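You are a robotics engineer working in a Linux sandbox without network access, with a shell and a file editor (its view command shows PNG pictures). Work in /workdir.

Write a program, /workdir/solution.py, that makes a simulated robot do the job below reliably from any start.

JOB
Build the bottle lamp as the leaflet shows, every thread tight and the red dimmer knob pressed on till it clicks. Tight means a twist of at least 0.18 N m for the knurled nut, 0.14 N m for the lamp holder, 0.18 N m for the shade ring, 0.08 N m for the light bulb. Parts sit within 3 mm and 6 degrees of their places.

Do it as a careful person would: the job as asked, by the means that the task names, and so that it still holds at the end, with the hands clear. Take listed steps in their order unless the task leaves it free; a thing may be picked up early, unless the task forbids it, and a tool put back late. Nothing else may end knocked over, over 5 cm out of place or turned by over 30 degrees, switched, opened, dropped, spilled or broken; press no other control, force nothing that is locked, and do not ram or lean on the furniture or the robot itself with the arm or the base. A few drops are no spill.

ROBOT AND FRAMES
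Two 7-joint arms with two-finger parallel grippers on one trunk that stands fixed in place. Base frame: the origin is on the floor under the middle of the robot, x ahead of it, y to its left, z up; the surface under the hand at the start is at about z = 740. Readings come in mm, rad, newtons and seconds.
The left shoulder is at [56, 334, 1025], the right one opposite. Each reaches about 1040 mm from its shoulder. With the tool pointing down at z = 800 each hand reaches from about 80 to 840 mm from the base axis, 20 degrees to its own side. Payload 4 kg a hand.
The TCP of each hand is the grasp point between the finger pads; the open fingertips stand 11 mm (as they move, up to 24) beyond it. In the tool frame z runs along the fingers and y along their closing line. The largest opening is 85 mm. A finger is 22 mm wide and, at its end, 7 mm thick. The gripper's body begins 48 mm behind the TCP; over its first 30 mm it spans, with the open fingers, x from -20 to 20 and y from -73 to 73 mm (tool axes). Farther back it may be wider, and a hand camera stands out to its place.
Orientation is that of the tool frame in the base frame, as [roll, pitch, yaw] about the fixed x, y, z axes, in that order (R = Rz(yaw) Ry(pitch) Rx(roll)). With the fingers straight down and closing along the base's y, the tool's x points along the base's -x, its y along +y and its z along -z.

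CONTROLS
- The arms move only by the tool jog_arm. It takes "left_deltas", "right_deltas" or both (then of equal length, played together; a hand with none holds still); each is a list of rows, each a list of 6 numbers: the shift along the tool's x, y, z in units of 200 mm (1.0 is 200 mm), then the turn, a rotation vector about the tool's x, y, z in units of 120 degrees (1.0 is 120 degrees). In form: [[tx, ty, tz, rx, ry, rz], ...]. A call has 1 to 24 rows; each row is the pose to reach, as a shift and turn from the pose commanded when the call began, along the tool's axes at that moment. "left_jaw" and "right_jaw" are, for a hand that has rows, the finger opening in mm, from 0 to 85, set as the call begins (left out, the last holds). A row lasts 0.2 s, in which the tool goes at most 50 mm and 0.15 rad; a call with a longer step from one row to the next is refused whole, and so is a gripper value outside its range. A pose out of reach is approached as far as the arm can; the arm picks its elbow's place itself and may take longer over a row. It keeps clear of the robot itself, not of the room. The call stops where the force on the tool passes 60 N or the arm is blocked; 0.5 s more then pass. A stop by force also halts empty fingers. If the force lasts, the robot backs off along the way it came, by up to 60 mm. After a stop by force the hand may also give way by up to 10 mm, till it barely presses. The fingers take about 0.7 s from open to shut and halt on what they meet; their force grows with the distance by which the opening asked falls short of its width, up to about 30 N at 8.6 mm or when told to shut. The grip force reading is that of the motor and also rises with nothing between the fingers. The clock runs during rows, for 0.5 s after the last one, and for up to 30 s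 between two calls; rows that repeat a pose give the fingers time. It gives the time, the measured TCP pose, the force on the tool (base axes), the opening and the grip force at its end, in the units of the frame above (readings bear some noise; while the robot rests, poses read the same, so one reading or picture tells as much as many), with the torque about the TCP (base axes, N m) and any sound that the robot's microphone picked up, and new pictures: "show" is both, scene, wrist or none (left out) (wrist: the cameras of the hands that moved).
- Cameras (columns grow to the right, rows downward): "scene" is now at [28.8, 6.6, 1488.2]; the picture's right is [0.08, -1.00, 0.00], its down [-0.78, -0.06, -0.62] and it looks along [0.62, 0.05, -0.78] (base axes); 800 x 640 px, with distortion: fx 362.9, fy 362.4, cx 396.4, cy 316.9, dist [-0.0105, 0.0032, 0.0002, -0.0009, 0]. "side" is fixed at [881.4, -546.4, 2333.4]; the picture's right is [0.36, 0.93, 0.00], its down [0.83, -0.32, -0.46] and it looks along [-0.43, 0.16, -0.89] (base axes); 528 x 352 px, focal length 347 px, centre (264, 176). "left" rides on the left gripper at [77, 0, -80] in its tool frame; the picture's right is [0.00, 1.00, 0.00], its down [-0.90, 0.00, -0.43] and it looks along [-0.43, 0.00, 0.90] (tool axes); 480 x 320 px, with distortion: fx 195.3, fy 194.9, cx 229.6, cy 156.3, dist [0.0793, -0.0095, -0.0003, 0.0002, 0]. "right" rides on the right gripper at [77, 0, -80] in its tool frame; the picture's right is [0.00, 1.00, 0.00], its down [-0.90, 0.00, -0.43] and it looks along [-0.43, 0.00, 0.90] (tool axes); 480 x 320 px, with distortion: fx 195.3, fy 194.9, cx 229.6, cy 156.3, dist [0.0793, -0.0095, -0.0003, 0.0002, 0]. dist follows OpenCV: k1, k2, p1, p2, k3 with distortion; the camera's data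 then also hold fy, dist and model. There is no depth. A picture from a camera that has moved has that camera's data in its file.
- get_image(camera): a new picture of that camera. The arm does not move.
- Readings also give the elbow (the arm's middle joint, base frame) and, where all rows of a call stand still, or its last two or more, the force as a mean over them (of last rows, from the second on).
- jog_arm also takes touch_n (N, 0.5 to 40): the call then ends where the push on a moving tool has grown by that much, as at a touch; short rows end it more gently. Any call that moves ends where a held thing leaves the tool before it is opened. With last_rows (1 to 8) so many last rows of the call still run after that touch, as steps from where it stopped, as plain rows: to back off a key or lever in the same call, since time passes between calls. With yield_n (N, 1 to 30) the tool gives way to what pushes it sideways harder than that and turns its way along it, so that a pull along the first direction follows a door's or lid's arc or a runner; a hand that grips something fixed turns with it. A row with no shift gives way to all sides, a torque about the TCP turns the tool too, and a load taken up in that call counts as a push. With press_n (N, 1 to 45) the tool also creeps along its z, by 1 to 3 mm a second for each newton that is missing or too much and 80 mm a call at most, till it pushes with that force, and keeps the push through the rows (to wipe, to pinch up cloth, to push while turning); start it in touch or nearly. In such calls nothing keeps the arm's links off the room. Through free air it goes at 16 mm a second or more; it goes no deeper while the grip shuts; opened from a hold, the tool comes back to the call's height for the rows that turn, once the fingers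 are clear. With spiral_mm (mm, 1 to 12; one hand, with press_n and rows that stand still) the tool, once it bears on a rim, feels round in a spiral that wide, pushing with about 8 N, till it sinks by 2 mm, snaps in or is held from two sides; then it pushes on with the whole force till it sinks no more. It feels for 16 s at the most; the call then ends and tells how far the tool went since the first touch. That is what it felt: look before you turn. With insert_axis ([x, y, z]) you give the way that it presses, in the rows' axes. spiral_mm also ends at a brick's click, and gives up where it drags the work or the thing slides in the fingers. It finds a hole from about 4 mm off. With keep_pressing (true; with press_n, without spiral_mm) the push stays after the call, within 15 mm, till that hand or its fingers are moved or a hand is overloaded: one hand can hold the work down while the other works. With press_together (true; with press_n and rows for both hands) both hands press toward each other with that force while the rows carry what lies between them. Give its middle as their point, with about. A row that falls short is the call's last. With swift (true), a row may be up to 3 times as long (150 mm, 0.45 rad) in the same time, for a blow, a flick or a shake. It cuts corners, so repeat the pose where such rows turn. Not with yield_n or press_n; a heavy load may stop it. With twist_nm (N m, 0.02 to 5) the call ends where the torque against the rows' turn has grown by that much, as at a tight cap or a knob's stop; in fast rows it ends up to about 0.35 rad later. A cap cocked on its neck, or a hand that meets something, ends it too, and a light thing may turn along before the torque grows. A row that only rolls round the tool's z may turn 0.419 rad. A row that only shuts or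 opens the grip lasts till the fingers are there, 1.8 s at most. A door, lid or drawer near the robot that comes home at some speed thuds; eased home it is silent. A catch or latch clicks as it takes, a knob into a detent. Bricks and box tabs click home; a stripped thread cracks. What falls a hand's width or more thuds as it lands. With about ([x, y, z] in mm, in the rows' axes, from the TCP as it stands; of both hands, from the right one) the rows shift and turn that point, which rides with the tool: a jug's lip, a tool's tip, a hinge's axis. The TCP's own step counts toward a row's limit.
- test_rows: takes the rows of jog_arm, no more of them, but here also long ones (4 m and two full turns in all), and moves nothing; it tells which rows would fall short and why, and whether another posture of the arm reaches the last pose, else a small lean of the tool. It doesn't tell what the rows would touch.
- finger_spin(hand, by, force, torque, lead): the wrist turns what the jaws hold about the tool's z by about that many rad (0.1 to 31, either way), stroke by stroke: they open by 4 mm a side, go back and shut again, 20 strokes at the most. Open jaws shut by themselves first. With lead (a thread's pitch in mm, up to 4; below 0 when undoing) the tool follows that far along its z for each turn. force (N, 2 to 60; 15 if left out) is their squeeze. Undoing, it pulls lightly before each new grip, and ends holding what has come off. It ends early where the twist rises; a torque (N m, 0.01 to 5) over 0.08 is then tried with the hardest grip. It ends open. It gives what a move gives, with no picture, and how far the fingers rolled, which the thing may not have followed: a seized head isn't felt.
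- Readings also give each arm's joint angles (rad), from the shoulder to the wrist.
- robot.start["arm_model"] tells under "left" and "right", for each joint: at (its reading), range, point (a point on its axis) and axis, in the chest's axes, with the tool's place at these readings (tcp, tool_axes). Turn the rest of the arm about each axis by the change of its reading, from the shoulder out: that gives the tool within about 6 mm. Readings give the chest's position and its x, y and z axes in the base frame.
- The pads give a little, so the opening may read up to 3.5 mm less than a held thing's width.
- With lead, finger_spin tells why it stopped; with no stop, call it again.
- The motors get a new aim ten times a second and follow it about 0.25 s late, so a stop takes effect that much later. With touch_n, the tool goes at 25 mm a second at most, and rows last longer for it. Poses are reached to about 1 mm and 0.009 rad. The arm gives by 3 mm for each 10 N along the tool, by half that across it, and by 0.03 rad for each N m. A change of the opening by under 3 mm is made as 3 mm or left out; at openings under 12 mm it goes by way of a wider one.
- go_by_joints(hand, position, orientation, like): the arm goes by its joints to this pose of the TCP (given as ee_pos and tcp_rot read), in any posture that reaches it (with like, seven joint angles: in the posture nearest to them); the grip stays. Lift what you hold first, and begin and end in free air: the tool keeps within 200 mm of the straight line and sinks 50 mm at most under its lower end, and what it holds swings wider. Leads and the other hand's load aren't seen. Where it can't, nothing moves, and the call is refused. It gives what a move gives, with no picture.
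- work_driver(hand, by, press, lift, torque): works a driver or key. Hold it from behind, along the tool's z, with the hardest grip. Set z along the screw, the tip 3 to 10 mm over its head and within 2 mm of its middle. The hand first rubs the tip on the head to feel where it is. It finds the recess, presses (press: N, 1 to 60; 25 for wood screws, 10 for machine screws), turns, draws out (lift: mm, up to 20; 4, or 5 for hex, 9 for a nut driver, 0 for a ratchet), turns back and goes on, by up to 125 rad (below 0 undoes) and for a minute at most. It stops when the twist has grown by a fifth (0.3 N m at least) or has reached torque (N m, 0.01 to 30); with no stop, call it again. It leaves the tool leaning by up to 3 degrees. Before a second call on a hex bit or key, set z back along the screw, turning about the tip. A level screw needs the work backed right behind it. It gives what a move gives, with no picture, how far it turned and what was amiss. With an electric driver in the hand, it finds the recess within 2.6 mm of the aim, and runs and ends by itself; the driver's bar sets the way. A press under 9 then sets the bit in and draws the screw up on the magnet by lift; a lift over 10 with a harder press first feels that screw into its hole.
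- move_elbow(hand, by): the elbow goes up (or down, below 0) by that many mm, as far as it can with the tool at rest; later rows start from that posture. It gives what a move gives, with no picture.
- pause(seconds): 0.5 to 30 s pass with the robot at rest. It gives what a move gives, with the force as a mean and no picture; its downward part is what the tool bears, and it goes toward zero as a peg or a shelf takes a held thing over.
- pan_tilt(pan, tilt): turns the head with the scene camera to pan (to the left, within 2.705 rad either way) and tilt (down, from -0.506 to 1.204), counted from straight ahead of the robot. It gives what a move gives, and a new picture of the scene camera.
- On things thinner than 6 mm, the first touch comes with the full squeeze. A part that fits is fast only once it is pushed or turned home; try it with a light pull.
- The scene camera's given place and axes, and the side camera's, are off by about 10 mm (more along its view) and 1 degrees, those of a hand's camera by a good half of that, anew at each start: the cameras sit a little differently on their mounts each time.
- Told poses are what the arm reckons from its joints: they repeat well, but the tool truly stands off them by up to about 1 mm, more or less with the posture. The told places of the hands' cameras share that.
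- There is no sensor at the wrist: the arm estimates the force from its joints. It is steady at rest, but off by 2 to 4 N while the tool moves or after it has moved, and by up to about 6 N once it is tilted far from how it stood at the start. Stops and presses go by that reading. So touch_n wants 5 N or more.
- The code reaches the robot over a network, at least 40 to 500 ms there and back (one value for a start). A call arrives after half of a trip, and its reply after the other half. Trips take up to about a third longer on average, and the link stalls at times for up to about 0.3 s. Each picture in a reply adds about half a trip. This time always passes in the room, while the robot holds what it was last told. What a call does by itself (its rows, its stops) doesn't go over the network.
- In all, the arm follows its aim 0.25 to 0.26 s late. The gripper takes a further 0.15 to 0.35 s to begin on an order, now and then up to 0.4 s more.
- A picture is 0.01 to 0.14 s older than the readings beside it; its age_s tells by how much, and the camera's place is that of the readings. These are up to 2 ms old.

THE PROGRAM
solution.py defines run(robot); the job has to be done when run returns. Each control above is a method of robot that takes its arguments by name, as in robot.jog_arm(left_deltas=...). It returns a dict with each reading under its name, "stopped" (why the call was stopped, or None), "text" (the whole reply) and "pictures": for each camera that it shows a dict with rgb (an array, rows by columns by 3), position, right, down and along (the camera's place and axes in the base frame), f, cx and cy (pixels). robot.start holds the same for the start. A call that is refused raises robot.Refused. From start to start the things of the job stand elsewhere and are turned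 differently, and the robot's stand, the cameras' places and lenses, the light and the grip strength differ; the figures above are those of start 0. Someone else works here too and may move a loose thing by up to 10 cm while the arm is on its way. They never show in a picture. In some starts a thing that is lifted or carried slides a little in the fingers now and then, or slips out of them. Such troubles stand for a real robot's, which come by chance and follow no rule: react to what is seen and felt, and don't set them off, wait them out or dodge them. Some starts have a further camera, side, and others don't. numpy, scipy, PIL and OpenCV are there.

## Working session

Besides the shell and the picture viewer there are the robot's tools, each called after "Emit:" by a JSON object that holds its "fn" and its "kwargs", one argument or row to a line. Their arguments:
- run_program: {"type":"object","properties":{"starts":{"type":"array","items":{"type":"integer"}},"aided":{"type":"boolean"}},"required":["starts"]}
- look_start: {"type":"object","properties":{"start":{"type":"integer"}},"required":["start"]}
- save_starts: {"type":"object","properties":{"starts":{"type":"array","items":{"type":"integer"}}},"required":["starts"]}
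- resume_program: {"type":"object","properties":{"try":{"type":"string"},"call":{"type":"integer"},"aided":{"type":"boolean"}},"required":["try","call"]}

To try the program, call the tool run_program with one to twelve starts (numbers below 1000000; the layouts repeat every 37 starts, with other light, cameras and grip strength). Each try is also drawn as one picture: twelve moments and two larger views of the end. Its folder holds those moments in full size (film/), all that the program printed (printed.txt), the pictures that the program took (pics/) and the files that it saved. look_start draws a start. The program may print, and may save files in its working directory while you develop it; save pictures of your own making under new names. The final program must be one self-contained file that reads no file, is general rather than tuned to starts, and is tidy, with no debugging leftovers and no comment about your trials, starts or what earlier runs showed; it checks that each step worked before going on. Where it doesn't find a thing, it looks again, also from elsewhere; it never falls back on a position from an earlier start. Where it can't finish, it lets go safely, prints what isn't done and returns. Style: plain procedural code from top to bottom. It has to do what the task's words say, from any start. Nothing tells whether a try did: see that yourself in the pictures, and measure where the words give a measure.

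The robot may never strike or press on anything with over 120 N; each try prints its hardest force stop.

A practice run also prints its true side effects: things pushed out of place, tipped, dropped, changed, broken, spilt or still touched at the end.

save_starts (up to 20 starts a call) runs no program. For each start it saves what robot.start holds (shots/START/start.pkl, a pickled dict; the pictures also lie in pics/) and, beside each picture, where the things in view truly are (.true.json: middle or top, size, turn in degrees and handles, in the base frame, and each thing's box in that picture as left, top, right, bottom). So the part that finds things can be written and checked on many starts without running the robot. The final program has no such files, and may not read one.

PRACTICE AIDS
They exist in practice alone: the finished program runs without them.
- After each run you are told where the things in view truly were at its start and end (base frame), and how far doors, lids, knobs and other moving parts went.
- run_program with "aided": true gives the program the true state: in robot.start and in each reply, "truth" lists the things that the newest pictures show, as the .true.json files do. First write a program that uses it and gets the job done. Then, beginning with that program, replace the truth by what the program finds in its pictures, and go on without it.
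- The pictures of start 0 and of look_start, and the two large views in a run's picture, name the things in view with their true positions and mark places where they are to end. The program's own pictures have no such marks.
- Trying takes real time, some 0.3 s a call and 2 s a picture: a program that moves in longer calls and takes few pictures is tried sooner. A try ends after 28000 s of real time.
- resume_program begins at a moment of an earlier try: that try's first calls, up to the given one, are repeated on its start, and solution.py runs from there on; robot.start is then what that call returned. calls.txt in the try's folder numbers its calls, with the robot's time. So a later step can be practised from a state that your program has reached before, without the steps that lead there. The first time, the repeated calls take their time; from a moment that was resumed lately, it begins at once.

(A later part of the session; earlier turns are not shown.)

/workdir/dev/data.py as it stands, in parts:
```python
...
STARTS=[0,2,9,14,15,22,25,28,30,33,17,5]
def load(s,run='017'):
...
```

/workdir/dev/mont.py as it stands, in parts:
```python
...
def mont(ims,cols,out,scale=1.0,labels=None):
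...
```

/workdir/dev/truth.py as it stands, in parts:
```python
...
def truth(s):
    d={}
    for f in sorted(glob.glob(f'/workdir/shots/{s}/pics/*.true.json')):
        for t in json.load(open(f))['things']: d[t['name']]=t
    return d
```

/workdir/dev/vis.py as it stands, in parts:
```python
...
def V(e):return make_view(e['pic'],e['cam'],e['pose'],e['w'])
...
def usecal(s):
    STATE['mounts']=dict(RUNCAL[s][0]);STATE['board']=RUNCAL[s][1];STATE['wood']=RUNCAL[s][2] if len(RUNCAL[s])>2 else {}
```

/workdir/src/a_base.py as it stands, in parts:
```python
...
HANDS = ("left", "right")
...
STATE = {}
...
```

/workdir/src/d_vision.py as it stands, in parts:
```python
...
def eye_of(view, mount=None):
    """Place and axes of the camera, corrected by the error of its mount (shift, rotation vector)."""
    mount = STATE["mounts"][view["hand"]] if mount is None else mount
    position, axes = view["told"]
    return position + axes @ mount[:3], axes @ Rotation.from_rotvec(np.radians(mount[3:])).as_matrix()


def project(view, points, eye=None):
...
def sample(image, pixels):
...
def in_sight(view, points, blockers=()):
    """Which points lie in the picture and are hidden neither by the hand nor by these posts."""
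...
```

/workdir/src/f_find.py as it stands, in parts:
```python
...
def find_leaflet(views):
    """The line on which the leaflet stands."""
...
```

```bash
cd /workdir && cat dev/aid.py dev/exp5.py dev/arm0.py dev/exp6.py
```

```text
np.set_printoptions(precision=2,suppress=True,linewidth=170)
TR={}
_call=call
def call(control,**a):
    r=_call(control,**a)
    for t in r.get('truth') or []:TR[t['name']]=t
    if r.get('stopped') and 'as much as was asked' not in r['stopped']:print('   STOP',control,r['stopped'][:200])
    return r
def T(n):return np.array(TR[n]['centre'],float)
def rep(h,tag=''):
    r=STATE['reply']
    print(tag,'| t',r['time'],h[0],r[h+'_ee_pos'],tool_angles(pose(h)[1]).round(1),'F',r[h+'_contact_force'],'M',r[h+'_moment'],'w',r[h+'_grip_width'],r[h+'_grip_force'])
    std=('time','left_','right_','chest','head')
    for l in r['text'].split('\n'):
        if not l.startswith(std) and 'joints allow' not in l and 'stops so far' not in l:print('     >>',l[:300])
def tr(*names):
    call('get_image',camera='side')
    for n in names:print('   T',n,TR[n]['centre'],TR[n]['yaw'],TR[n]['tilt'],TR[n]['foot_top_z'])
def obstacles(skip=()):
    L=[]
    for n,t in TR.items():
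        if n in skip or n in('lamp project board','lamp leaflet') or 'size' not in t or 'towel' in n or 'cloth' in n or n==STATE.get('held'):continue
        c=t['centre']
        if n=='lamp foot':L+=[(c[0],c[1],72,740,778),(c[0],c[1],5,740,978)]
        else:L.append((c[0],c[1],max(t['size'][:2])/2+(25 if n=='shade carrier' else 0),t['foot_top_z'][0],t['foot_top_z'][1]))
    return L
def load_spheres(h):return STATE['load'].get(h)
def setup(robot):
    STATE.update(robot=robot,reply=robot.start,aim={},parked={'left':False,'right':False},load={})
    for t in robot.start.get('truth') or []:TR[t['name']]=t
    import pickle,os
    STATE['arms']={h:arm_model(ARM0 if 'arm_model' not in robot.start else robot.start,h) for h in HANDS}
def setboard(c):
    STATE['board']={'centre':np.array(c[:2],float),'axes':np.eye(2),'half':np.array([170,430.])};STATE['leaflet']=200
def home():
    for h in HANDS:
        go_by_joints(h,*rest_pose(h));STATE['parked'][h]=True
def grasp_pose(h,c,z0,width,tilt,skip,azs=range(-180,180,10),above=8):
    "part axis through c, floor z0"
    best=None
    tip=fingertip(width);t=np.radians(abs(tilt))
    low=(tip-3.5)*np.cos(t)+7.3*np.sin(t)+3.7
    for az in azs:
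        R=tool_rot(az,tilt);zc=max(z0+1.5+low,c[2]+above*np.cos(t))
        d=(zc-c[2])/np.cos(t) if abs(tilt)<1 else min(tip-7,(zc-c[2])/np.cos(t))
        p=np.array([c[0],c[1],zc])-R[:,2]*[1,1,0]*d
        rm=stroke_margin(h,p[None],R[None],[0*UP,20*UP,45*UP])[0]
        cl=clearance(h,p[None],R[None],width+14,obstacles(skip),fingers_on_floor=True)[0]
        out=heading(p-STATE['arms'][h]['shoulder'])
        s=min(cl,15)+min(rm,0.3)*30-abs(wrap(az-out))*0.02-(100 if rm<0 else 0)
        if best is None or s>best[0]:best=(s,p,R,cl,rm)
    return best[1],best[2]
def pick(h,n,width,tilt,c=None,z0=BOARD_Z,**k):
    c0=T(n);c=c0 if c is None else c
    p,R=grasp_pose(h,c,z0,width,tilt,(n,),**k)
    travel(h,p+[0,0,45],R,jaw=width+16,onward=[-45*UP])
    move(h,p,R,step=15);set_jaw(h,0);rep(h,'grip '+n)
    P,RR=pose(h);STATE['held']=n
    off=RR.T@(c0-P);STATE['load'][h]=np.array([[*off,max(TR[n]['size'])/2]])
    shift(h,[0,0,40]);return off,RR.T@UP
def over(h,off,tilt,target,az=None):
    az=heading(target-STATE['arms'][h]['shoulder']) if az is None else az
    R=tool_rot(az,tilt);return target-R@off,R
def release(h,extra=12):
    set_jaw(h,opening(h)+extra);STATE['load'][h]=None;STATE['held']=None
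def over(h,off,tilt,target,az=None,drop=0,posts=None,w=50):
    if az is None:
        best=None;out=heading(target-STATE['arms'][h]['shoulder'])
        for a in range(-180,180,10):
            R=tool_rot(a,tilt);p=target-R@off;P=np.array([p,p-[0,0,drop],p-[0,0,drop]-R[:,2]*60]);RR=np.array([R]*3)
            rm=stroke_margin(h,p[None],R[None],[0*UP,-drop/2*UP,-drop*UP,-drop*UP-R[:,2]*60])[0];cl=clearance(h,P,RR,w,obstacles(('lamp foot',)) if posts is None else posts).min()
            s=min(cl,15)+min(rm,0.3)*30-abs(wrap(a-out))*0.02-(100 if rm<0 else 0)
            if best is None or s>best[0]:best=(s,a)
        az=best[1]
    R=tool_rot(az,tilt);return target-R@off,R
def roll(h,by,lead=0.0,jaw=None,step=0.41,**o):
    p,R=aim(h);n=int(np.ceil(abs(by)/step))
    poses=[(p,R)]*(jaw is not None)+[(p+R[:,2]*lead*a/(2*np.pi),R@Rotation.from_rotvec([0,0,a]).as_matrix()) for a in np.arange(1,n+1)/n*by]
    rows=[[0]*6]*(jaw is not None)+[[0,0,lead*a/(2*np.pi)/200,0,0,a/np.radians(120)] for a in np.arange(1,n+1)/n*by]
    if jaw is not None:o[h+'_jaw']=jaw
    o[h+'_deltas']=[[float(v) for v in r] for r in rows]
    r=call('jog_arm',**o);STATE['aim'][h]=None if r['stopped'] or 'press_n' in o else poses[-1]
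    return r
PROF={'lamp holder':np.array([(0,10.5),(4,15),(17.5,15),(17.5,21),(21.5,21),(21.5,13.5),(34,13.5),(34,14),(52,14)],float),
      'light bulb':np.array([(0,3),(2.5,5.5),(19,5.5),(19,7),(40,19),(48,21),(56,19.4),(63,14.7),(69,3)],float)}
def proj(p,P):
    P=np.atleast_2d(P)-np.asarray(p['position']);z=P@np.asarray(p['along']);x=P@np.asarray(p['right'])/z;y=P@np.asarray(p['down'])/z
    k=1+p['dist'][0]*(x*x+y*y)+p['dist'][1]*(x*x+y*y)**2
    return np.stack([p['f']*x*k+p['cx'],p['fy']*y*k+p['cy']],1)
def lying_axis(h,n):
    tr(n);c=T(n);out=heading(c-STATE['arms'][h]['shoulder'])
    R=tool_rot(out,25);travel(h,c+[0,0,240]-R@[77,0,-80],R,jaw=85)
    pic=call('get_image',camera=h)['pictures'][h];c=T(n);tilt=np.radians(TR[n]['tilt'])
    im=pic['rgb'].astype(float);m=((im.max(2)-im.min(2))/(im.max(2)+1)<0.17)&(im.mean(2)>70)
    u=proj(pic,c)[0].astype(int);m=m[u[1]-55:u[1]+55,u[0]-55:u[0]+55].astype(np.float32)*2-1
    best=None;pr=PROF[n];t=np.linspace(0,2*np.pi,24)
    for az in range(0,360,2):
        ax=level(az)*np.sin(tilt)+UP*np.cos(tilt);F=frame_along(ax);tm=np.zeros((90,90),np.uint8)
        rings=[proj(pic,c+ax*(z-pr[-1,0]/2)+r*(np.outer(np.cos(t),F[:,0])+np.outer(np.sin(t),F[:,1])))-u+45 for z,r in pr]
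        for a,b in zip(rings,rings[1:]):cv2.fillConvexPoly(tm,cv2.convexHull((np.vstack([a,b])*16).astype(np.int32)),1,shift=4)
        s=cv2.matchTemplate(m,tm.astype(np.float32),cv2.TM_CCORR).max()
        if best is None or s>best[0]:best=(s,ax,tm.sum(),az)
    print(n,'axis',best,c);return c,best[1]
def pick_lying(h,n,zgrip,w,tilt,depth):
    c,ax=lying_axis(h,n);L=PROF[n][-1,0];g=c+ax*(zgrip-L/2)
    best=None
    for t in (tilt,tilt-15,tilt-30,0,-20):
      for R in(tool_rot(heading(-ax),t),tool_rot(heading(ax),-t)):
        p=g-R[:,2]*depth
        rm=stroke_margin(h,p[None],R[None],[0*UP,45*UP])[0];cl=clearance(h,p[None],R[None],w+14,obstacles((n,)))[0]
        s=min(cl,3)*3+min(rm,0.1)*300+t*0.3+(3 if R[:,0]@UP>0 else 0)
        if best is None or s>best[0]:best=(s,p,R,cl,rm,t)
    s,p,R,cl,rm,t=best;print('grasp',p,tool_angles(R),cl,rm)
    travel(h,p+[0,0,45],R,jaw=w+20,onward=[-45*UP]);call('get_image',camera=h)
    move(h,p,R,step=10,touch_n=8);set_jaw(h,0);rep(h,'grip '+n);tr(n)
    P,RR=pose(h);STATE['held']=n;off=RR.T@(T(n)-P);STATE['load'][h]=np.array([[*off,L/2]])
    shift(h,[0,0,40]);call('get_image',camera=h);tr(n)
    return off,RR.T@ax
def upright_over(h,off,axt,target,drop=30):
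    R0=frame_along(axt).T;best=None
    for a in range(0,360,10):
        R=Rotation.from_euler('z',a,degrees=True).as_matrix()@R0;p=target-R@off
        rm=stroke_margin(h,p[None],R[None],[0*UP,-drop*UP,-drop*UP-R[:,2]*50])[0]
        if best is None or rm>best[0]:best=(rm,p,R)
    return best[1],best[2]
def seat(h,n,depth,press=8):
    R=aim(h)[1];shift(h,[0,0,-depth],step=4,touch_n=5);rep(h,n+' touch');tr(n,'lamp foot')
    jog(h,[aim(h)]*3,press_n=press,spiral_mm=3,insert_axis=(R.T@-UP).tolist());rep(h,'spiral');tr(n,'lamp foot')
def tight(h,n,lead,torque,by=12.5,calls=12):
    for k in range(calls):
        r=call('finger_spin',hand=h,by=by,lead=lead,torque=torque);rep(h,'spin '+n);print(joints_now(h));tr(n,'lamp foot')
        if r['stopped']:break
    STATE['aim'][h]=None;STATE['load'][h]=None;STATE['held']=None
    call('get_image',camera='scene');shift(h,[0,0,50]);call('get_image',camera=h)
def regrasp(h,n,z,w):
    f=T('lamp foot');tr(n);c=T(n);p=np.array([c[0],c[1],z]);R=tool_rot(heading(p-STATE['arms'][h]['shoulder']),0)
    travel(h,p+[0,0,60],R,jaw=w+16,onward=[-60*UP]);call('get_image',camera=h);move(h,p,R,step=12,touch_n=6);rep(h,'at '+n)
def retry(fn,*a):
    for k in range(2):
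        try:return fn(*a)
        except StepFailed as e:
            print('FAILED',e)
            for h in HANDS:STATE['load'][h]=None
            STATE['held']=None
def stack(h,n,w,tilt,zc):
    tr(n);c=T(n);hh=TR[n]['size'][2]
    if zc:c[2]=zc
    off,ax=pick(h,n,w,tilt,c);f=T('lamp foot');drop=210 if tilt>50 or zc else 100
    p,R=over(h,off,tilt,np.array([f[0],f[1],978+hh/2+12]),drop=drop,posts=[]);travel(h,p,R,onward=[-drop*UP]);call('get_image',camera=h)
    shift(h,(T('lamp foot')-T(n))*[1,1,0]+[0,0,-8]);shift(h,[0,0,-22],step=5,touch_n=6);rep(h,n+' enter')
    if n=='knurled nut':return tight(h,n,1.0,0.27)
    if STATE['reply']['stopped']:
        jog(h,[aim(h)]*3,press_n=8,spiral_mm=4,insert_axis=(R.T@-UP).tolist());rep(h,'spiral')
    shift(h,[0,0,-drop-20],step=10,touch_n=7);rep(h,n+' down');tr(n)
    release(h);shift(h,-R[:,2]*45);tr(n,'lamp foot')
def holder(h):
    n='lamp holder';off,axt=pick_lying(h,n,39,28,50,10);f=T('lamp foot')
    p,R=upright_over(h,off,axt,np.array([f[0],f[1],978+26+12]));travel(h,p,R,onward=[-30*UP]);call('get_image',camera=h);tr(n)
    shift(h,(T('lamp foot')-T(n))*[1,1,0]+[0,0,-8]);seat(h,n,20)
    release(h);shift(h,-R[:,2]*45);call('get_image',camera=h);tr(n)
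    regrasp(h,n,T(n)[2]+26-2,28);tight(h,n,1.0,0.21)
def carrier(h):
    n='shade carrier';tr(n);c=T(n);y=TR[n]['yaw'];out=heading(c-STATE['arms'][h]['shoulder'])
    az=min((y+45+90*k for k in range(4)),key=lambda a:abs(wrap(a-out)))
    off,ax=pick(h,n,41,0,c,azs=[az]);STATE['load'][h]=np.array([[*(off+[a,b,0]),12] for a in(-55,55) for b in(-55,55)]);call('get_image',camera=h)
    H=T('lamp holder');p,R=over(h,off,0,H+[0,0,26+6+12],posts=[]);travel(h,p,R);call('get_image',camera=h);tr(n)
    shift(h,(T('lamp holder')-T(n))*[1,1,0]+[0,0,-8]);shift(h,[0,0,-50],step=5,touch_n=6);rep(h,'carrier down');tr(n)
    release(h);shift(h,[0,0,50]);call('get_image',camera=h);tr(n)
def ring(h):
    n='shade ring';tr(n);off,ax=pick(h,n,40,0)
    H=T('lamp holder');p,R=over(h,off,0,H+[0,0,26+6+12],posts=[]);travel(h,p,R);call('get_image',camera=h);tr(n)
    shift(h,(T('lamp holder')-T(n))*[1,1,0]+[0,0,-8]);seat(h,n,30);tight(h,n,2.0,0.27)
def bulb(h):
    n='light bulb';off,axt=pick_lying(h,n,48,42,50,8);H=T('lamp holder')
    p,R=upright_over(h,off,axt,H+[0,0,26+34.5+12]);travel(h,p,R,onward=[-30*UP]);call('get_image',camera=h);tr(n)
    shift(h,(T('lamp holder')-T(n))*[1,1,0]+[0,0,-8]);seat(h,n,30)
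    release(h);shift(h,-R[:,2]*45);call('get_image',camera=h);tr(n)
    regrasp(h,n,T(n)[2]+13.5+8,42);tight(h,n,2.0,0.12,by=6.3)
def shade(h):
    n='lamp shade';tr(n);c=T(n);c[2]=858
    off,ax=pick(h,n,18,20,c,z0=848);call('get_image',camera=h);H=T('lamp holder')
    STATE['load'][h]=np.array([[*(off+ax*-20),80]])
    p,R=over(h,off,20,np.array([H[0],H[1],T('light bulb')[2]+35+58+15]),drop=100,posts=[]);travel(h,p,R,onward=[-100*UP]);call('get_image',camera=h);tr(n)
    shift(h,(T('lamp holder')-T(n))*[1,1,0]+[0,0,-8]);shift(h,[0,0,-130],step=8,touch_n=5);rep(h,'shade down');tr(n)
    release(h);shift(h,[0,0,30]);call('get_image',camera=h);tr(n,'shade carrier')
def run(robot):
    setup(robot);setboard(T('lamp project board'));home()
    if abs(T('lamp foot')[0]-492)<2:
      for a in(('brass foot cup',60,56,None),('drilled bottle',26,30,858),('twine collar',37,30,None),('brass neck cap',33,30,None),('yellow wooden bead',32,30,None),('white spacer',22,30,None),('green wooden bead',27,30,None),('knurled nut',27,0,None)):
        retry(stack,'left',*a)
      retry(holder,'right')
    else:
      for fn in(holder,carrier,ring,bulb,shade):retry(fn,'right')
    park('right')
ARM0={'arm_model': {'left': {'at': [-0.44052, 0.32079, -0.79604, 1.41005, 0.22742, 1.50447, 2.79741], 'range': [[-3.05433, 3.05433], [-2.19911, 2.19911], [-3.05433, 3.05433], [0.03491, 2.53073], [-3.05433, 3.05433], [-2.04204, 2.04204], [-3.05433, 3.05433]], 'point': [[60.0, 330.0, -128.4], [57.7, 334.9, 0.0], [115.0, 368.9, 199.6], [173.0, 391.3, 400.7], [366.7, 315.2, 388.4], [466.2, 279.3, 381.4], [466.1, 279.1, 214.0]], 'axis': [[0.0, 0.0, -1.0], [-0.4265, 0.9045, 0.0], [0.2852, 0.1345, 0.949], [0.315, 0.922, -0.2253], [0.9392, -0.337, -0.0659], [0.3377, 0.9412, -0.0003], [0.0002, -0.0004, -1.0]],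 'slides': [False, False, False, False, False, False, False], 'tcp': [466.2, 279.1, 71.9], 'tool_axes': [[-1.0, 0.0003, -0.0002], [0.0003, 1.0, -0.0004], [0.0002, -0.0004, -1.0]]}, 'right': {'at': [-0.0075, 0.58032, -0.69743, 1.29992, 0.3646, 1.38841, 2.47016], 'range': [[-3.05433, 3.05433], [-2.19911, 2.19911], [-3.05433, 3.05433], [0.03491, 2.53073], [-3.05433, 3.05433], [-2.04204, 2.04204], [-3.05433, 3.05433]], 'point': [[60.0, -330.0, -128.4], [60.0, -335.4, 0.0], [175.3, -342.6, 175.9], [287.2, -338.6, 354.1], [444.1, -205.8, 318.6], [525.5, -140.8, 299.4], [525.2, -140.4, 132.0]], 'axis': [[0.0, 0.0, 1.0], [0.0074, 1.0, 0.0], [-0.5483, 0.0041, -0.8363], [-0.5314, 0.7705, 0.3522], [-0.7689, -0.6131, 0.1811], [-0.6232, 0.7821, 0.0016], [0.0007, -0.0014, 1.0]], 'slides': [False, False, False, False, False, False, False], 'tcp': [525.1, -140.2, -10.1], 'tool_axes': [[-1.0, -0.0014, 0.0007], [-0.0014, 1.0, 0.0014], [-0.0007, 0.0014, -1.0]]}}, 'chest position': [0.1, 0.1, 1024.7], 'chest axes': [[1.0, 0.0004, 0.0], [-0.0004, 1.0, 0.0], [0.0, 0.0, 1.0]]}
import pickle
LOG=[]
def snap(h,tag):
    r=call('get_image',camera=h)
    LOG.append(dict(tag=tag,cam=h,pic=r['pictures'][h],pose=pose(h) if h in HANDS else None,w=opening(h) if h in HANDS else None,truth={t['name']:t for t in r.get('truth') or []},time=STATE['reply']['time']))
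def cam_pose(c,az,tilt):
    R=tool_rot(az,tilt);return np.array(c,float)-R@[77,0,-80],R
def run(robot):
    setup(robot)
    setboard(T('lamp project board') if 'lamp project board' in TR else [430,0])
    try:
        for h in HANDS:
            p,R=pose(h);move(h,[p[0],p[1],max(p[2],1085)],jaw=0)
            go_by_joints(h,np.array([370,500*(1 if h=='left' else -1),1085.]),tool_rot(0));STATE['parked'][h]=True
        snap('scene','scene')
        for h,s in(('left',1),('right',-1)):
            for c,az,tilt in(((520,290*s,1165),0,25),((440,150*s,1130),-60*s,8),((560,260*s,1150),-75*s,50),((450,240*s,1150),40*s,25)):
                travel(h,*cam_pose(c,az,tilt));snap(h,'survey')
        snap('scene','scene2')
        for n,t in list(TR.items()):
            if 'size' not in t or n in('lamp project board','lamp leaflet') or 'towel' in n or 'cloth' in n:continue
            c=T(n);h='left' if c[1]>T('lamp foot')[1]-1 else 'right'
            top=c+[0,0,t['size'][2]/2] if t['tilt']<40 else c+[0,0,15]
            if n=='lamp foot':todo=[(top,30),(c+52*level(t['yaw']-90)-[0,0,70],25)]
            else:todo=[(top,np.random.choice([0,15,30,30,50]))]
            for g,tilt in todo:
                best=None
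                for az in range(-180,180,15):
                  for tl in(tilt,30,45):
                    R=tool_rot(az,tl);p=g+[0,0,50]-R[:,2]*12
                    rm=stroke_margin(h,p[None],R[None],[0*UP])[0];cl=clearance(h,p[None],R[None],60,obstacles())[0]
                    sc=min(cl,20)+min(rm,0.25)*60-(100 if rm<0 else 0)-(5 if tl!=tilt else 0)+np.random.rand()*2+(3 if reach_margin(h,p[None],R[None],1)[0]>0.1 else 0)
                    if best is None or sc>best[0]:best=(sc,p,R,cl,rm)
                if best[3]<10 or best[4]<0:print('skip',n,best[3:]);continue
                try:
                    travel(h,best[1],best[2],jaw=min(85,t['size'][0]+20) if t['size'][0]<70 else 40);snap(h,n)
                except StepFailed as e:print('FAIL',n,e)
    finally:
        pickle.dump(LOG,open('log.pkl','wb'))
```

```bash
cd /workdir && cat dev/vis.py dev/data.py dev/mock.py tmp/det.py tmp/runcal.py dev/mont.py; ls runs; ls runs/017_start0 runs/017_start0/pics; cat shots/0/pics/000_scene.true.json | head -60
```

```text
import sys,time;sys.path.insert(0,'/workdir/dev')
import glob
for f in sorted(glob.glob('/workdir/src/[a-z]_*.py')):exec(compile(open(f).read(),f,'exec'))
from data import *;from mont import mont
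np.set_printoptions(precision=2,suppress=True,linewidth=190)
NAMES={'foot':'lamp foot','knob':'dimmer knob','cup':'brass foot cup','bottle':'drilled bottle','collar':'twine collar','cap':'brass neck cap','yellow bead':'yellow wooden bead','spacer':'white spacer','green bead':'green wooden bead','nut':'knurled nut','holder':'lamp holder','carrier':'shade carrier','ring':'shade ring','bulb':'light bulb','shade':'lamp shade'}
SHORT={v:k for k,v in NAMES.items()}
def zero():STATE['mounts']={c:np.zeros(6) for c in('left','right','scene','side')}
zero();STATE['wood']={}
def V(e):return make_view(e['pic'],e['cam'],e['pose'],e['w'])
def tc(e,n):
    t=e['all'][NAMES[n]];c=np.array(t['centre'],float)
    if t['tilt']==0 and t['foot_top_z'][0]==749:c[2]=749+SHAPES[n][:,1].max()
    return c,t['tilt']
def crop(view,pts,lists,size=200,pad=8):
    px=project(view,pts);lo=px.min(0)-pad;hi=px.max(0)+pad;c=(lo+hi)/2;s=size/(hi-lo).max()
    M=np.array([[s,0,size/2-s*c[0]],[0,s,size/2-s*c[1]]])
    im=cv2.warpAffine(view['rgb'][:,:,::-1].astype(np.uint8),M,(size,size),flags=cv2.INTER_CUBIC)
    for q,col in lists:
        for u in q@M[:,:2].T+M[:,2]:cv2.circle(im,(int(u[0]*16),int(u[1]*16)),14,col,-1,cv2.LINE_AA,4)
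    return im
import os
if os.path.exists('/workdir/tmp/refcal_tool.pkl'):REF=pickle.load(open('/workdir/tmp/refcal_tool.pkl','rb'))
def useref(s):
    for h in HANDS:STATE['mounts'][h]=REF[s,h][:6].copy()
def overlay(v,sec,c,ax,size=200,edges=True):
    p,o,b=outline(v,sec,c,ax)
    if len(p)<3:return np.zeros((size,size,3),np.uint8)
    return crop(v,p,[(project(v,p),(0,0,255))],size)
RUNCAL=pickle.load(open('/workdir/tmp/runcal.pkl','rb'))
def usecal(s):
    STATE['mounts']=dict(RUNCAL[s][0]);STATE['board']=RUNCAL[s][1];STATE['wood']=RUNCAL[s][2] if len(RUNCAL[s])>2 else {}
import pickle,glob,numpy as np
STARTS=[0,2,9,14,15,22,25,28,30,33,17,5]
def load(s,run='017'):
    L=pickle.load(open(f'/workdir/runs/{run}_start{s}/log.pkl','rb'))
    T={}
    for e in L:
        for n,t in e['truth'].items():T.setdefault(n,t)
    for e in L:
        T={**T,**e['truth']};e['all']=T
    return L
import pickle,copy,sys,numpy as np
sys.path.insert(0,'/workdir/dev')
from truth import truth
from scipy.spatial.transform import Rotation as Rot
class Mock:
    class Refused(Exception):pass
    def __init__(s,n):
        s.start=pickle.load(open(f'/workdir/shots/{n}/start.pkl','rb'));s.start['truth']=list(truth(n).values())
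        s.r={k:v for k,v in s.start.items() if k not in('pictures','arm_model','truth')};s.r['text']='';s.r['pictures']={};s.n=0
        for h in('left','right'):s.r[h+'_elbow']=[0,0,2000]
    def out(s):s.n+=1;return dict(s.r)
    def jog_arm(s,**k):
        for h in('left','right'):
            if h+'_deltas' in k:
                rows=np.array(k[h+'_deltas']);assert len(rows)<=24
                p=np.array(s.r[h+'_ee_pos']);R=Rot.from_euler('xyz',s.r[h+'_tcp_rot'])
                full=np.vstack([np.zeros(6),rows]);assert np.linalg.norm(np.diff(full[:,:3],axis=0),axis=1).max()*200<=(150 if k.get('swift') else 50)
                Q=Rot.from_rotvec(full[:,3:]*np.radians(120));assert (Q[:-1].inv()*Q[1:]).magnitude().max()<=0.45
                s.r[h+'_ee_pos']=list(p+R.apply(rows[-1,:3]*200));s.r[h+'_tcp_rot']=list((R*Q[-1]).as_euler('xyz'))
                if h+'_jaw' in k:s.r[h+'_grip_width']=k[h+'_jaw'] or 30
                s.r['time']+=0.5+0.2*len(rows)
        return s.out()
    def go_by_joints(s,hand,position,orientation,like=None):
        s.r[hand+'_joint angles']=like;s.r['time']+=5;s.r[hand+'_ee_pos']=position;s.r[hand+'_tcp_rot']=orientation;return s.out()
    def get_image(s,camera):return {"pictures":{camera:0}}
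    def __getattr__(s,n):return lambda **k:s.out()
exec(open('/workdir/dev/vis.py').read())
OUT={}
for s in (list(map(int,sys.argv[1:])) or STARTS):
    L=load(s);usecal(s);STATE.pop('lamp',None);E=[e for e in L if e['tag']=='survey'];vs=[V(e) for e in E]
    find_leaflet(vs);parts={};t0=time.time();line=[]
    for n in LOOKS:
        bl=[p for m in('foot','shade','bottle') if m in parts for p in posts_of(m,parts[m])]
        f=search(vs,n,on_board(50,0),(270,600),bl)
        if not f:line.append('%s NONE'%n);continue
        parts[n]=f[0]
        if n in('carrier','shade'):f[0]['yaw']=spoke_yaw(vs,n,f[0])
        if n=='foot':STATE['lamp']=f[0]['centre']
        t=E[-1]['all'].get(NAMES[n])
        if t is None:continue
        d=f[0]['centre']-t['centre'];dt=angle_between(f[0]['axis'],UP)-t['tilt']
        alt=[x['score'] for x in f if np.linalg.norm(x['centre']-f[0]['centre'])>20 or angle_between(x['axis'],f[0]['axis'])>40]
        line.append('%s %.2f/%.2f'%(n[:4],f[0]['score'],alt[0] if alt else 0)+(' !%s %.0f'%(d.round(1),dt) if np.hypot(*d[:2])>2 or abs(d[2])>2.5 or abs(dt)>4 else ''))
    print(s,'%.0fs'%(time.time()-t0),(STATE['leaflet']['centre']-STATE['board']['centre']).round(),round(heading(STATE['leaflet']['axes'][:,0])),' | '.join(line),flush=True);OUT[s]=parts
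    pickle.dump((parts,STATE['leaflet']),open('/workdir/tmp/parts%d.pkl'%s,'wb'))
exec(open('/workdir/dev/vis.py').read())
OUT={}
for s in STARTS:
    L=load(s);zero();vs=[V(e) for e in L if e['tag']=='survey']
    for h in HANDS:vs+=[V(e) for e in L if e['cam']==h and e['tag']!='survey'][-3:]
    calibrate(vs)
    spots = np.array([on_board(x, y) for x in range(-150, 151, 15) for y in range(-410, 411, 15)])
    W={h:np.median(np.vstack([sample(v["rgb"], project(v, spots))[in_sight(v, spots)] for v in vs[:8] if v["hand"] == h]), 0) for h in HANDS}
    OUT[s]=(dict(STATE['mounts']),STATE['board'],W)
pickle.dump(OUT,open('tmp/runcal.pkl','wb'))
import sys,cv2,numpy as np
def mont(ims,cols,out,scale=1.0,labels=None):
    ims=[cv2.resize(i,None,fx=scale,fy=scale,interpolation=cv2.INTER_CUBIC if scale>1 else cv2.INTER_AREA) for i in ims]
    h=max(i.shape[0] for i in ims);w=max(i.shape[1] for i in ims)
    rows=(len(ims)+cols-1)//cols
    M=np.zeros((rows*h,cols*w,3),np.uint8)
    for k,i in enumerate(ims):
        r,c=divmod(k,cols);M[r*h:r*h+i.shape[0],c*w:c*w+i.shape[1]]=i
        if labels: cv2.putText(M,str(labels[k]),(c*w+3,r*h+14),cv2.FONT_HERSHEY_SIMPLEX,0.5,(0,255,255),1,cv2.LINE_AA)
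    cv2.imwrite(out,M)
if __name__=='__main__':
    out,cols,scale=sys.argv[1],int(sys.argv[2]),float(sys.argv[3])
    mont([cv2.imread(f) for f in sys.argv[4:]],cols,out,scale,[f[-22:] for f in sys.argv[4:]])
003_start0
004_start30
005_start0
006_start0
007_start0
008_start0
009_start1
010_start1
011_start1
012_start1
013_start1
014_start1
015_start1
016_start18
016_start22
016_start29
017_start0
017_start14
017_start15
017_start17
017_start2
017_start22
017_start25
017_start28
017_start30
017_start33
017_start5
017_start9
runs/017_start0:
calls.txt
film
film.png
log.pkl
pics
printed.txt
solution.py

runs/017_start0/pics:
000_left.json
000_left.png
000_right.json
000_right.png
000_scene.json
000_scene.png
000_side.json
000_side.png
007_scene.json
007_scene.png
009_left.json
009_left.png
011_left.json
011_left.png
014_left.json
014_left.png
017_left.json
017_left.png
021_right.json
021_right.png
023_right.json
023_right.png
026_right.json
026_right.png
029_right.json
029_right.png
030_scene.json
030_scene.png
034_left.json
034_left.png
039_left.json
039_left.png
044_left.json
044_left.png
047_left.json
047_left.png
049_left.json
049_left.png
051_left.json
051_left.png
057_left.json
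057_left.png
062_left.json
062_left.png
067_left.json
067_left.png
072_right.json
072_right.png
075_right.json
075_right.png
078_left.json
078_left.png
082_right.json
082_right.png
084_right.json
084_right.png
089_right.json
089_right.png
093_left.json
093_left.png
{"time_s": 0.0, "things": [{"name": "lamp foot", "centre": [562.0, 79.0, 863.0], "size": [144.0, 144.0, 229.0], "yaw": 94.0, "tilt": 0, "foot_top_z": [749.0, 978.0], "box": [352, 272, 409, 361]}, {"name": "brass foot cup", "centre": [603.0, 310.0, 755.0], "size": [60.0, 60.0, 13.0], "yaw": 179.0, "tilt": 0, "foot_top_z": [749.0, 762.0], "box": [283, 309, 307, 329]}, {"name": "drilled bottle", "centre": [500.0, 221.0, 809.0], "size": [52.0, 52.0, 120.0], "yaw": 153.0, "tilt": 0, "foot_top_z": [749.0, 869.0], "box": [305, 322, 331, 364]}, {"name": "twine collar", "centre": [599.0, 402.0, 756.0], "size": [37.0, 37.0, 14.0], "yaw": 159.0, "tilt": 0, "foot_top_z": [749.0, 763.0], "box": [254, 312, 268, 326]}, {"name": "brass neck cap", "centre": [717.0, 232.0, 755.0], "size": [34.0, 34.0, 13.0], "yaw": 148.0, "tilt": 0, "foot_top_z": [749.0, 762.0], "box": [326, 285, 339, 295]}, {"name": "yellow wooden bead", "centre": [479.0, 404.0, 760.0], "size": [32.0, 30.0, 22.0], "yaw": 124.0, "tilt": 0, "foot_top_z": [749.0, 771.0], "box": [237, 349, 252, 362]}, {"name": "white spacer", "centre": [529.0, 446.0, 754.0], "size": [22.0, 21.0, 10.0], "yaw": -73.0, "tilt": 0, "foot_top_z": [749.0, 759.0], "box": [231, 335, 241, 344]}, {"name": "green wooden bead", "centre": [644.0, 242.0, 758.0], "size": [27.0, 26.0, 18.0], "yaw": -87.0, "tilt": 0, "foot_top_z": [749.0, 767.0], "box": [319, 304, 329, 314]}, {"name": "shade carrier", "centre": [528.0, -322.0, 755.0], "size": [115.0, 115.0, 13.0], "yaw": -102.0, "tilt": 0, "foot_top_z":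 [749.0, 762.0], "box": [517, 333, 568, 383]}, {"name": "lamp shade", "centre": [716.0, -273.0, 807.0], "size": [140.0, 140.0, 116.0], "yaw": 76.0, "tilt": 0, "foot_top_z": [749.0, 865.0], "box": [486, 265, 538, 320]}, {"name": "knurled nut", "centre": [478.0, 337.0, 754.0], "size": [27.0, 26.0, 11.0], "yaw": -162.0, "tilt": 0, "foot_top_z": [749.0, 760.0], "box": [266, 353, 278, 365]}, {"name": "lamp holder", "centre": [480.0, -54.0, 768.0], "size": [42.0, 42.0, 52.0], "yaw": -66.0, "tilt": 104, "foot_top_z": [742.0, 795.0], "box": [421, 356, 445, 374]}, {"name": "shade ring", "centre": [458.0, -183.0, 755.0], "size": [40.0, 40.0, 12.0], "yaw": 73.0, "tilt": 0, "foot_top_z": [749.0, 761.0], "box": [478, 370, 497, 388]}, {"name": "light bulb", "centre": [588.0, -66.0, 783.0], "size": [42.0, 42.0, 69.0], "yaw": -90.0, "tilt": 0, "foot_top_z": [749.0, 818.0], "box": [430, 314, 448, 332]}, {"name": "dimmer knob", "centre": [739.0, 95.0, 757.0], "size": [21.0, 21.0, 16.0], "yaw": -136.0, "tilt": 0, "foot_top_z": [749.0, 764.0], "box": [379, 282, 385, 291]}, {"name": "lamp project board", "centre": [619.0, 84.0, 752.0], "size": [860.0, 340.0, 25.0], "yaw": -90.0, "tilt": 0, "foot_top_z": [740.0, 765.0], "box": [199, 270, 558, 389]}]}
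```

View /workdir/start0/pics/000_scene.png

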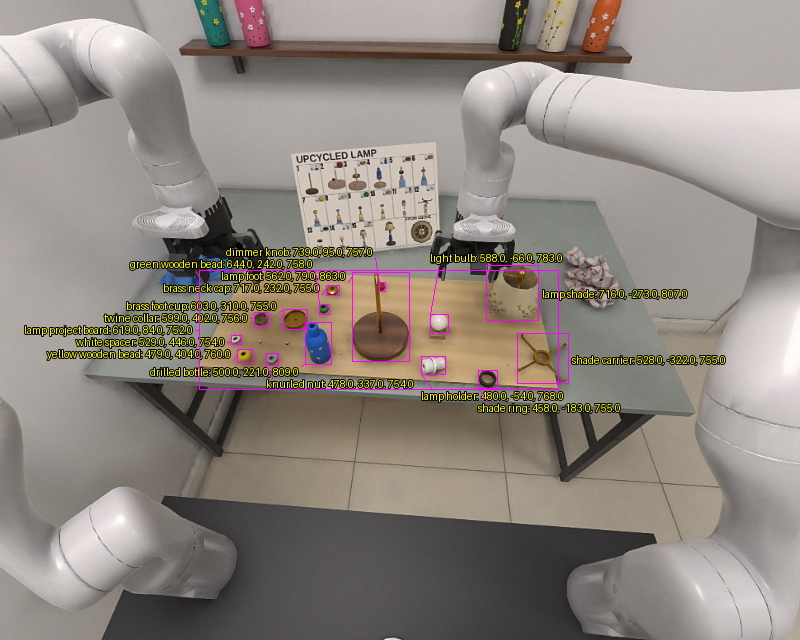

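```bash
cd /workdir && cat dev/truth.py; cat > tmp/leaf.py <<'E'
import sys,json,cv2,numpy as np,collections
sys.path.insert(0,'dev');from mont import mont
from truth import truth
ims=[];names=collections.Counter();lab=[]
for s in range(37):
    T=truth(s);names.update(T.keys())
    im=cv2.imread(f'shots/{s}/pics/000_scene.png')
    hsv=cv2.cvtColor(im,cv2.COLOR_BGR2HSV)
    t=[x for x in json.load(open(f'shots/{s}/pics/000_scene.true.json'))['things'] if 'leaflet' in x['name']]
    if t:
        b=t[0]['box'];ims.append(cv2.resize(im[max(b[1],0):b[3],max(b[0],0):b[2]],(330,240),interpolation=cv2.INTER_CUBIC));lab.append(s)
print(names,len(ims))
if ims:mont(ims[:20],5,'tmp/a.png',1,lab)
E
python3 tmp/leaf.py
```

```text
import json,glob,numpy as np
def truth(s):
    d={}
    for f in sorted(glob.glob(f'/workdir/shots/{s}/pics/*.true.json')):
        for t in json.load(open(f))['things']: d[t['name']]=t
    return d
Counter({'lamp foot': 37, 'brass foot cup': 37, 'drilled bottle': 37, 'twine collar': 37, 'brass neck cap': 37, 'yellow wooden bead': 37, 'white spacer': 37, 'green wooden bead': 37, 'shade carrier': 37, 'lamp shade': 37, 'knurled nut': 37, 'lamp holder': 37, 'shade ring': 37, 'light bulb': 37, 'dimmer knob': 37, 'lamp project board': 34, 'lamp leaflet': 3}) 3
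```

```bash
cd /workdir && cat > tmp/leaf.py <<'E'
exec(open('/workdir/dev/vis.py').read())
ims=[];lab=[]
for s in STARTS:
    L=load(s);usecal(s);E=[e for e in L if e['tag']=='survey'];vs=[V(e) for e in E]
    find_leaflet(vs);lf=STATE['leaflet']
    u,w=np.meshgrid(np.linspace(230,-230,460),np.linspace(320,0,320))
    P=np.dstack([lf['centre']+u[...,None]*lf['axes'][:,1]+0.5*w[...,None]*lf['axes'][:,0],740+0.866*w])
    best=max([V(e) for e in L if e['cam'] in HANDS],key=lambda v:in_sight(v,P[::20,::20]).mean()**4/np.linalg.norm(eye_of(v)[0]-P[160,230]))
    ims.append(sample(best['rgb'],project(best,P))[:,:,::-1].astype(np.uint8).copy());lab.append(s)
mont(ims,4,'tmp/a.png',1,lab)
E
python3 tmp/leaf.py
```

```text
(no output)
```

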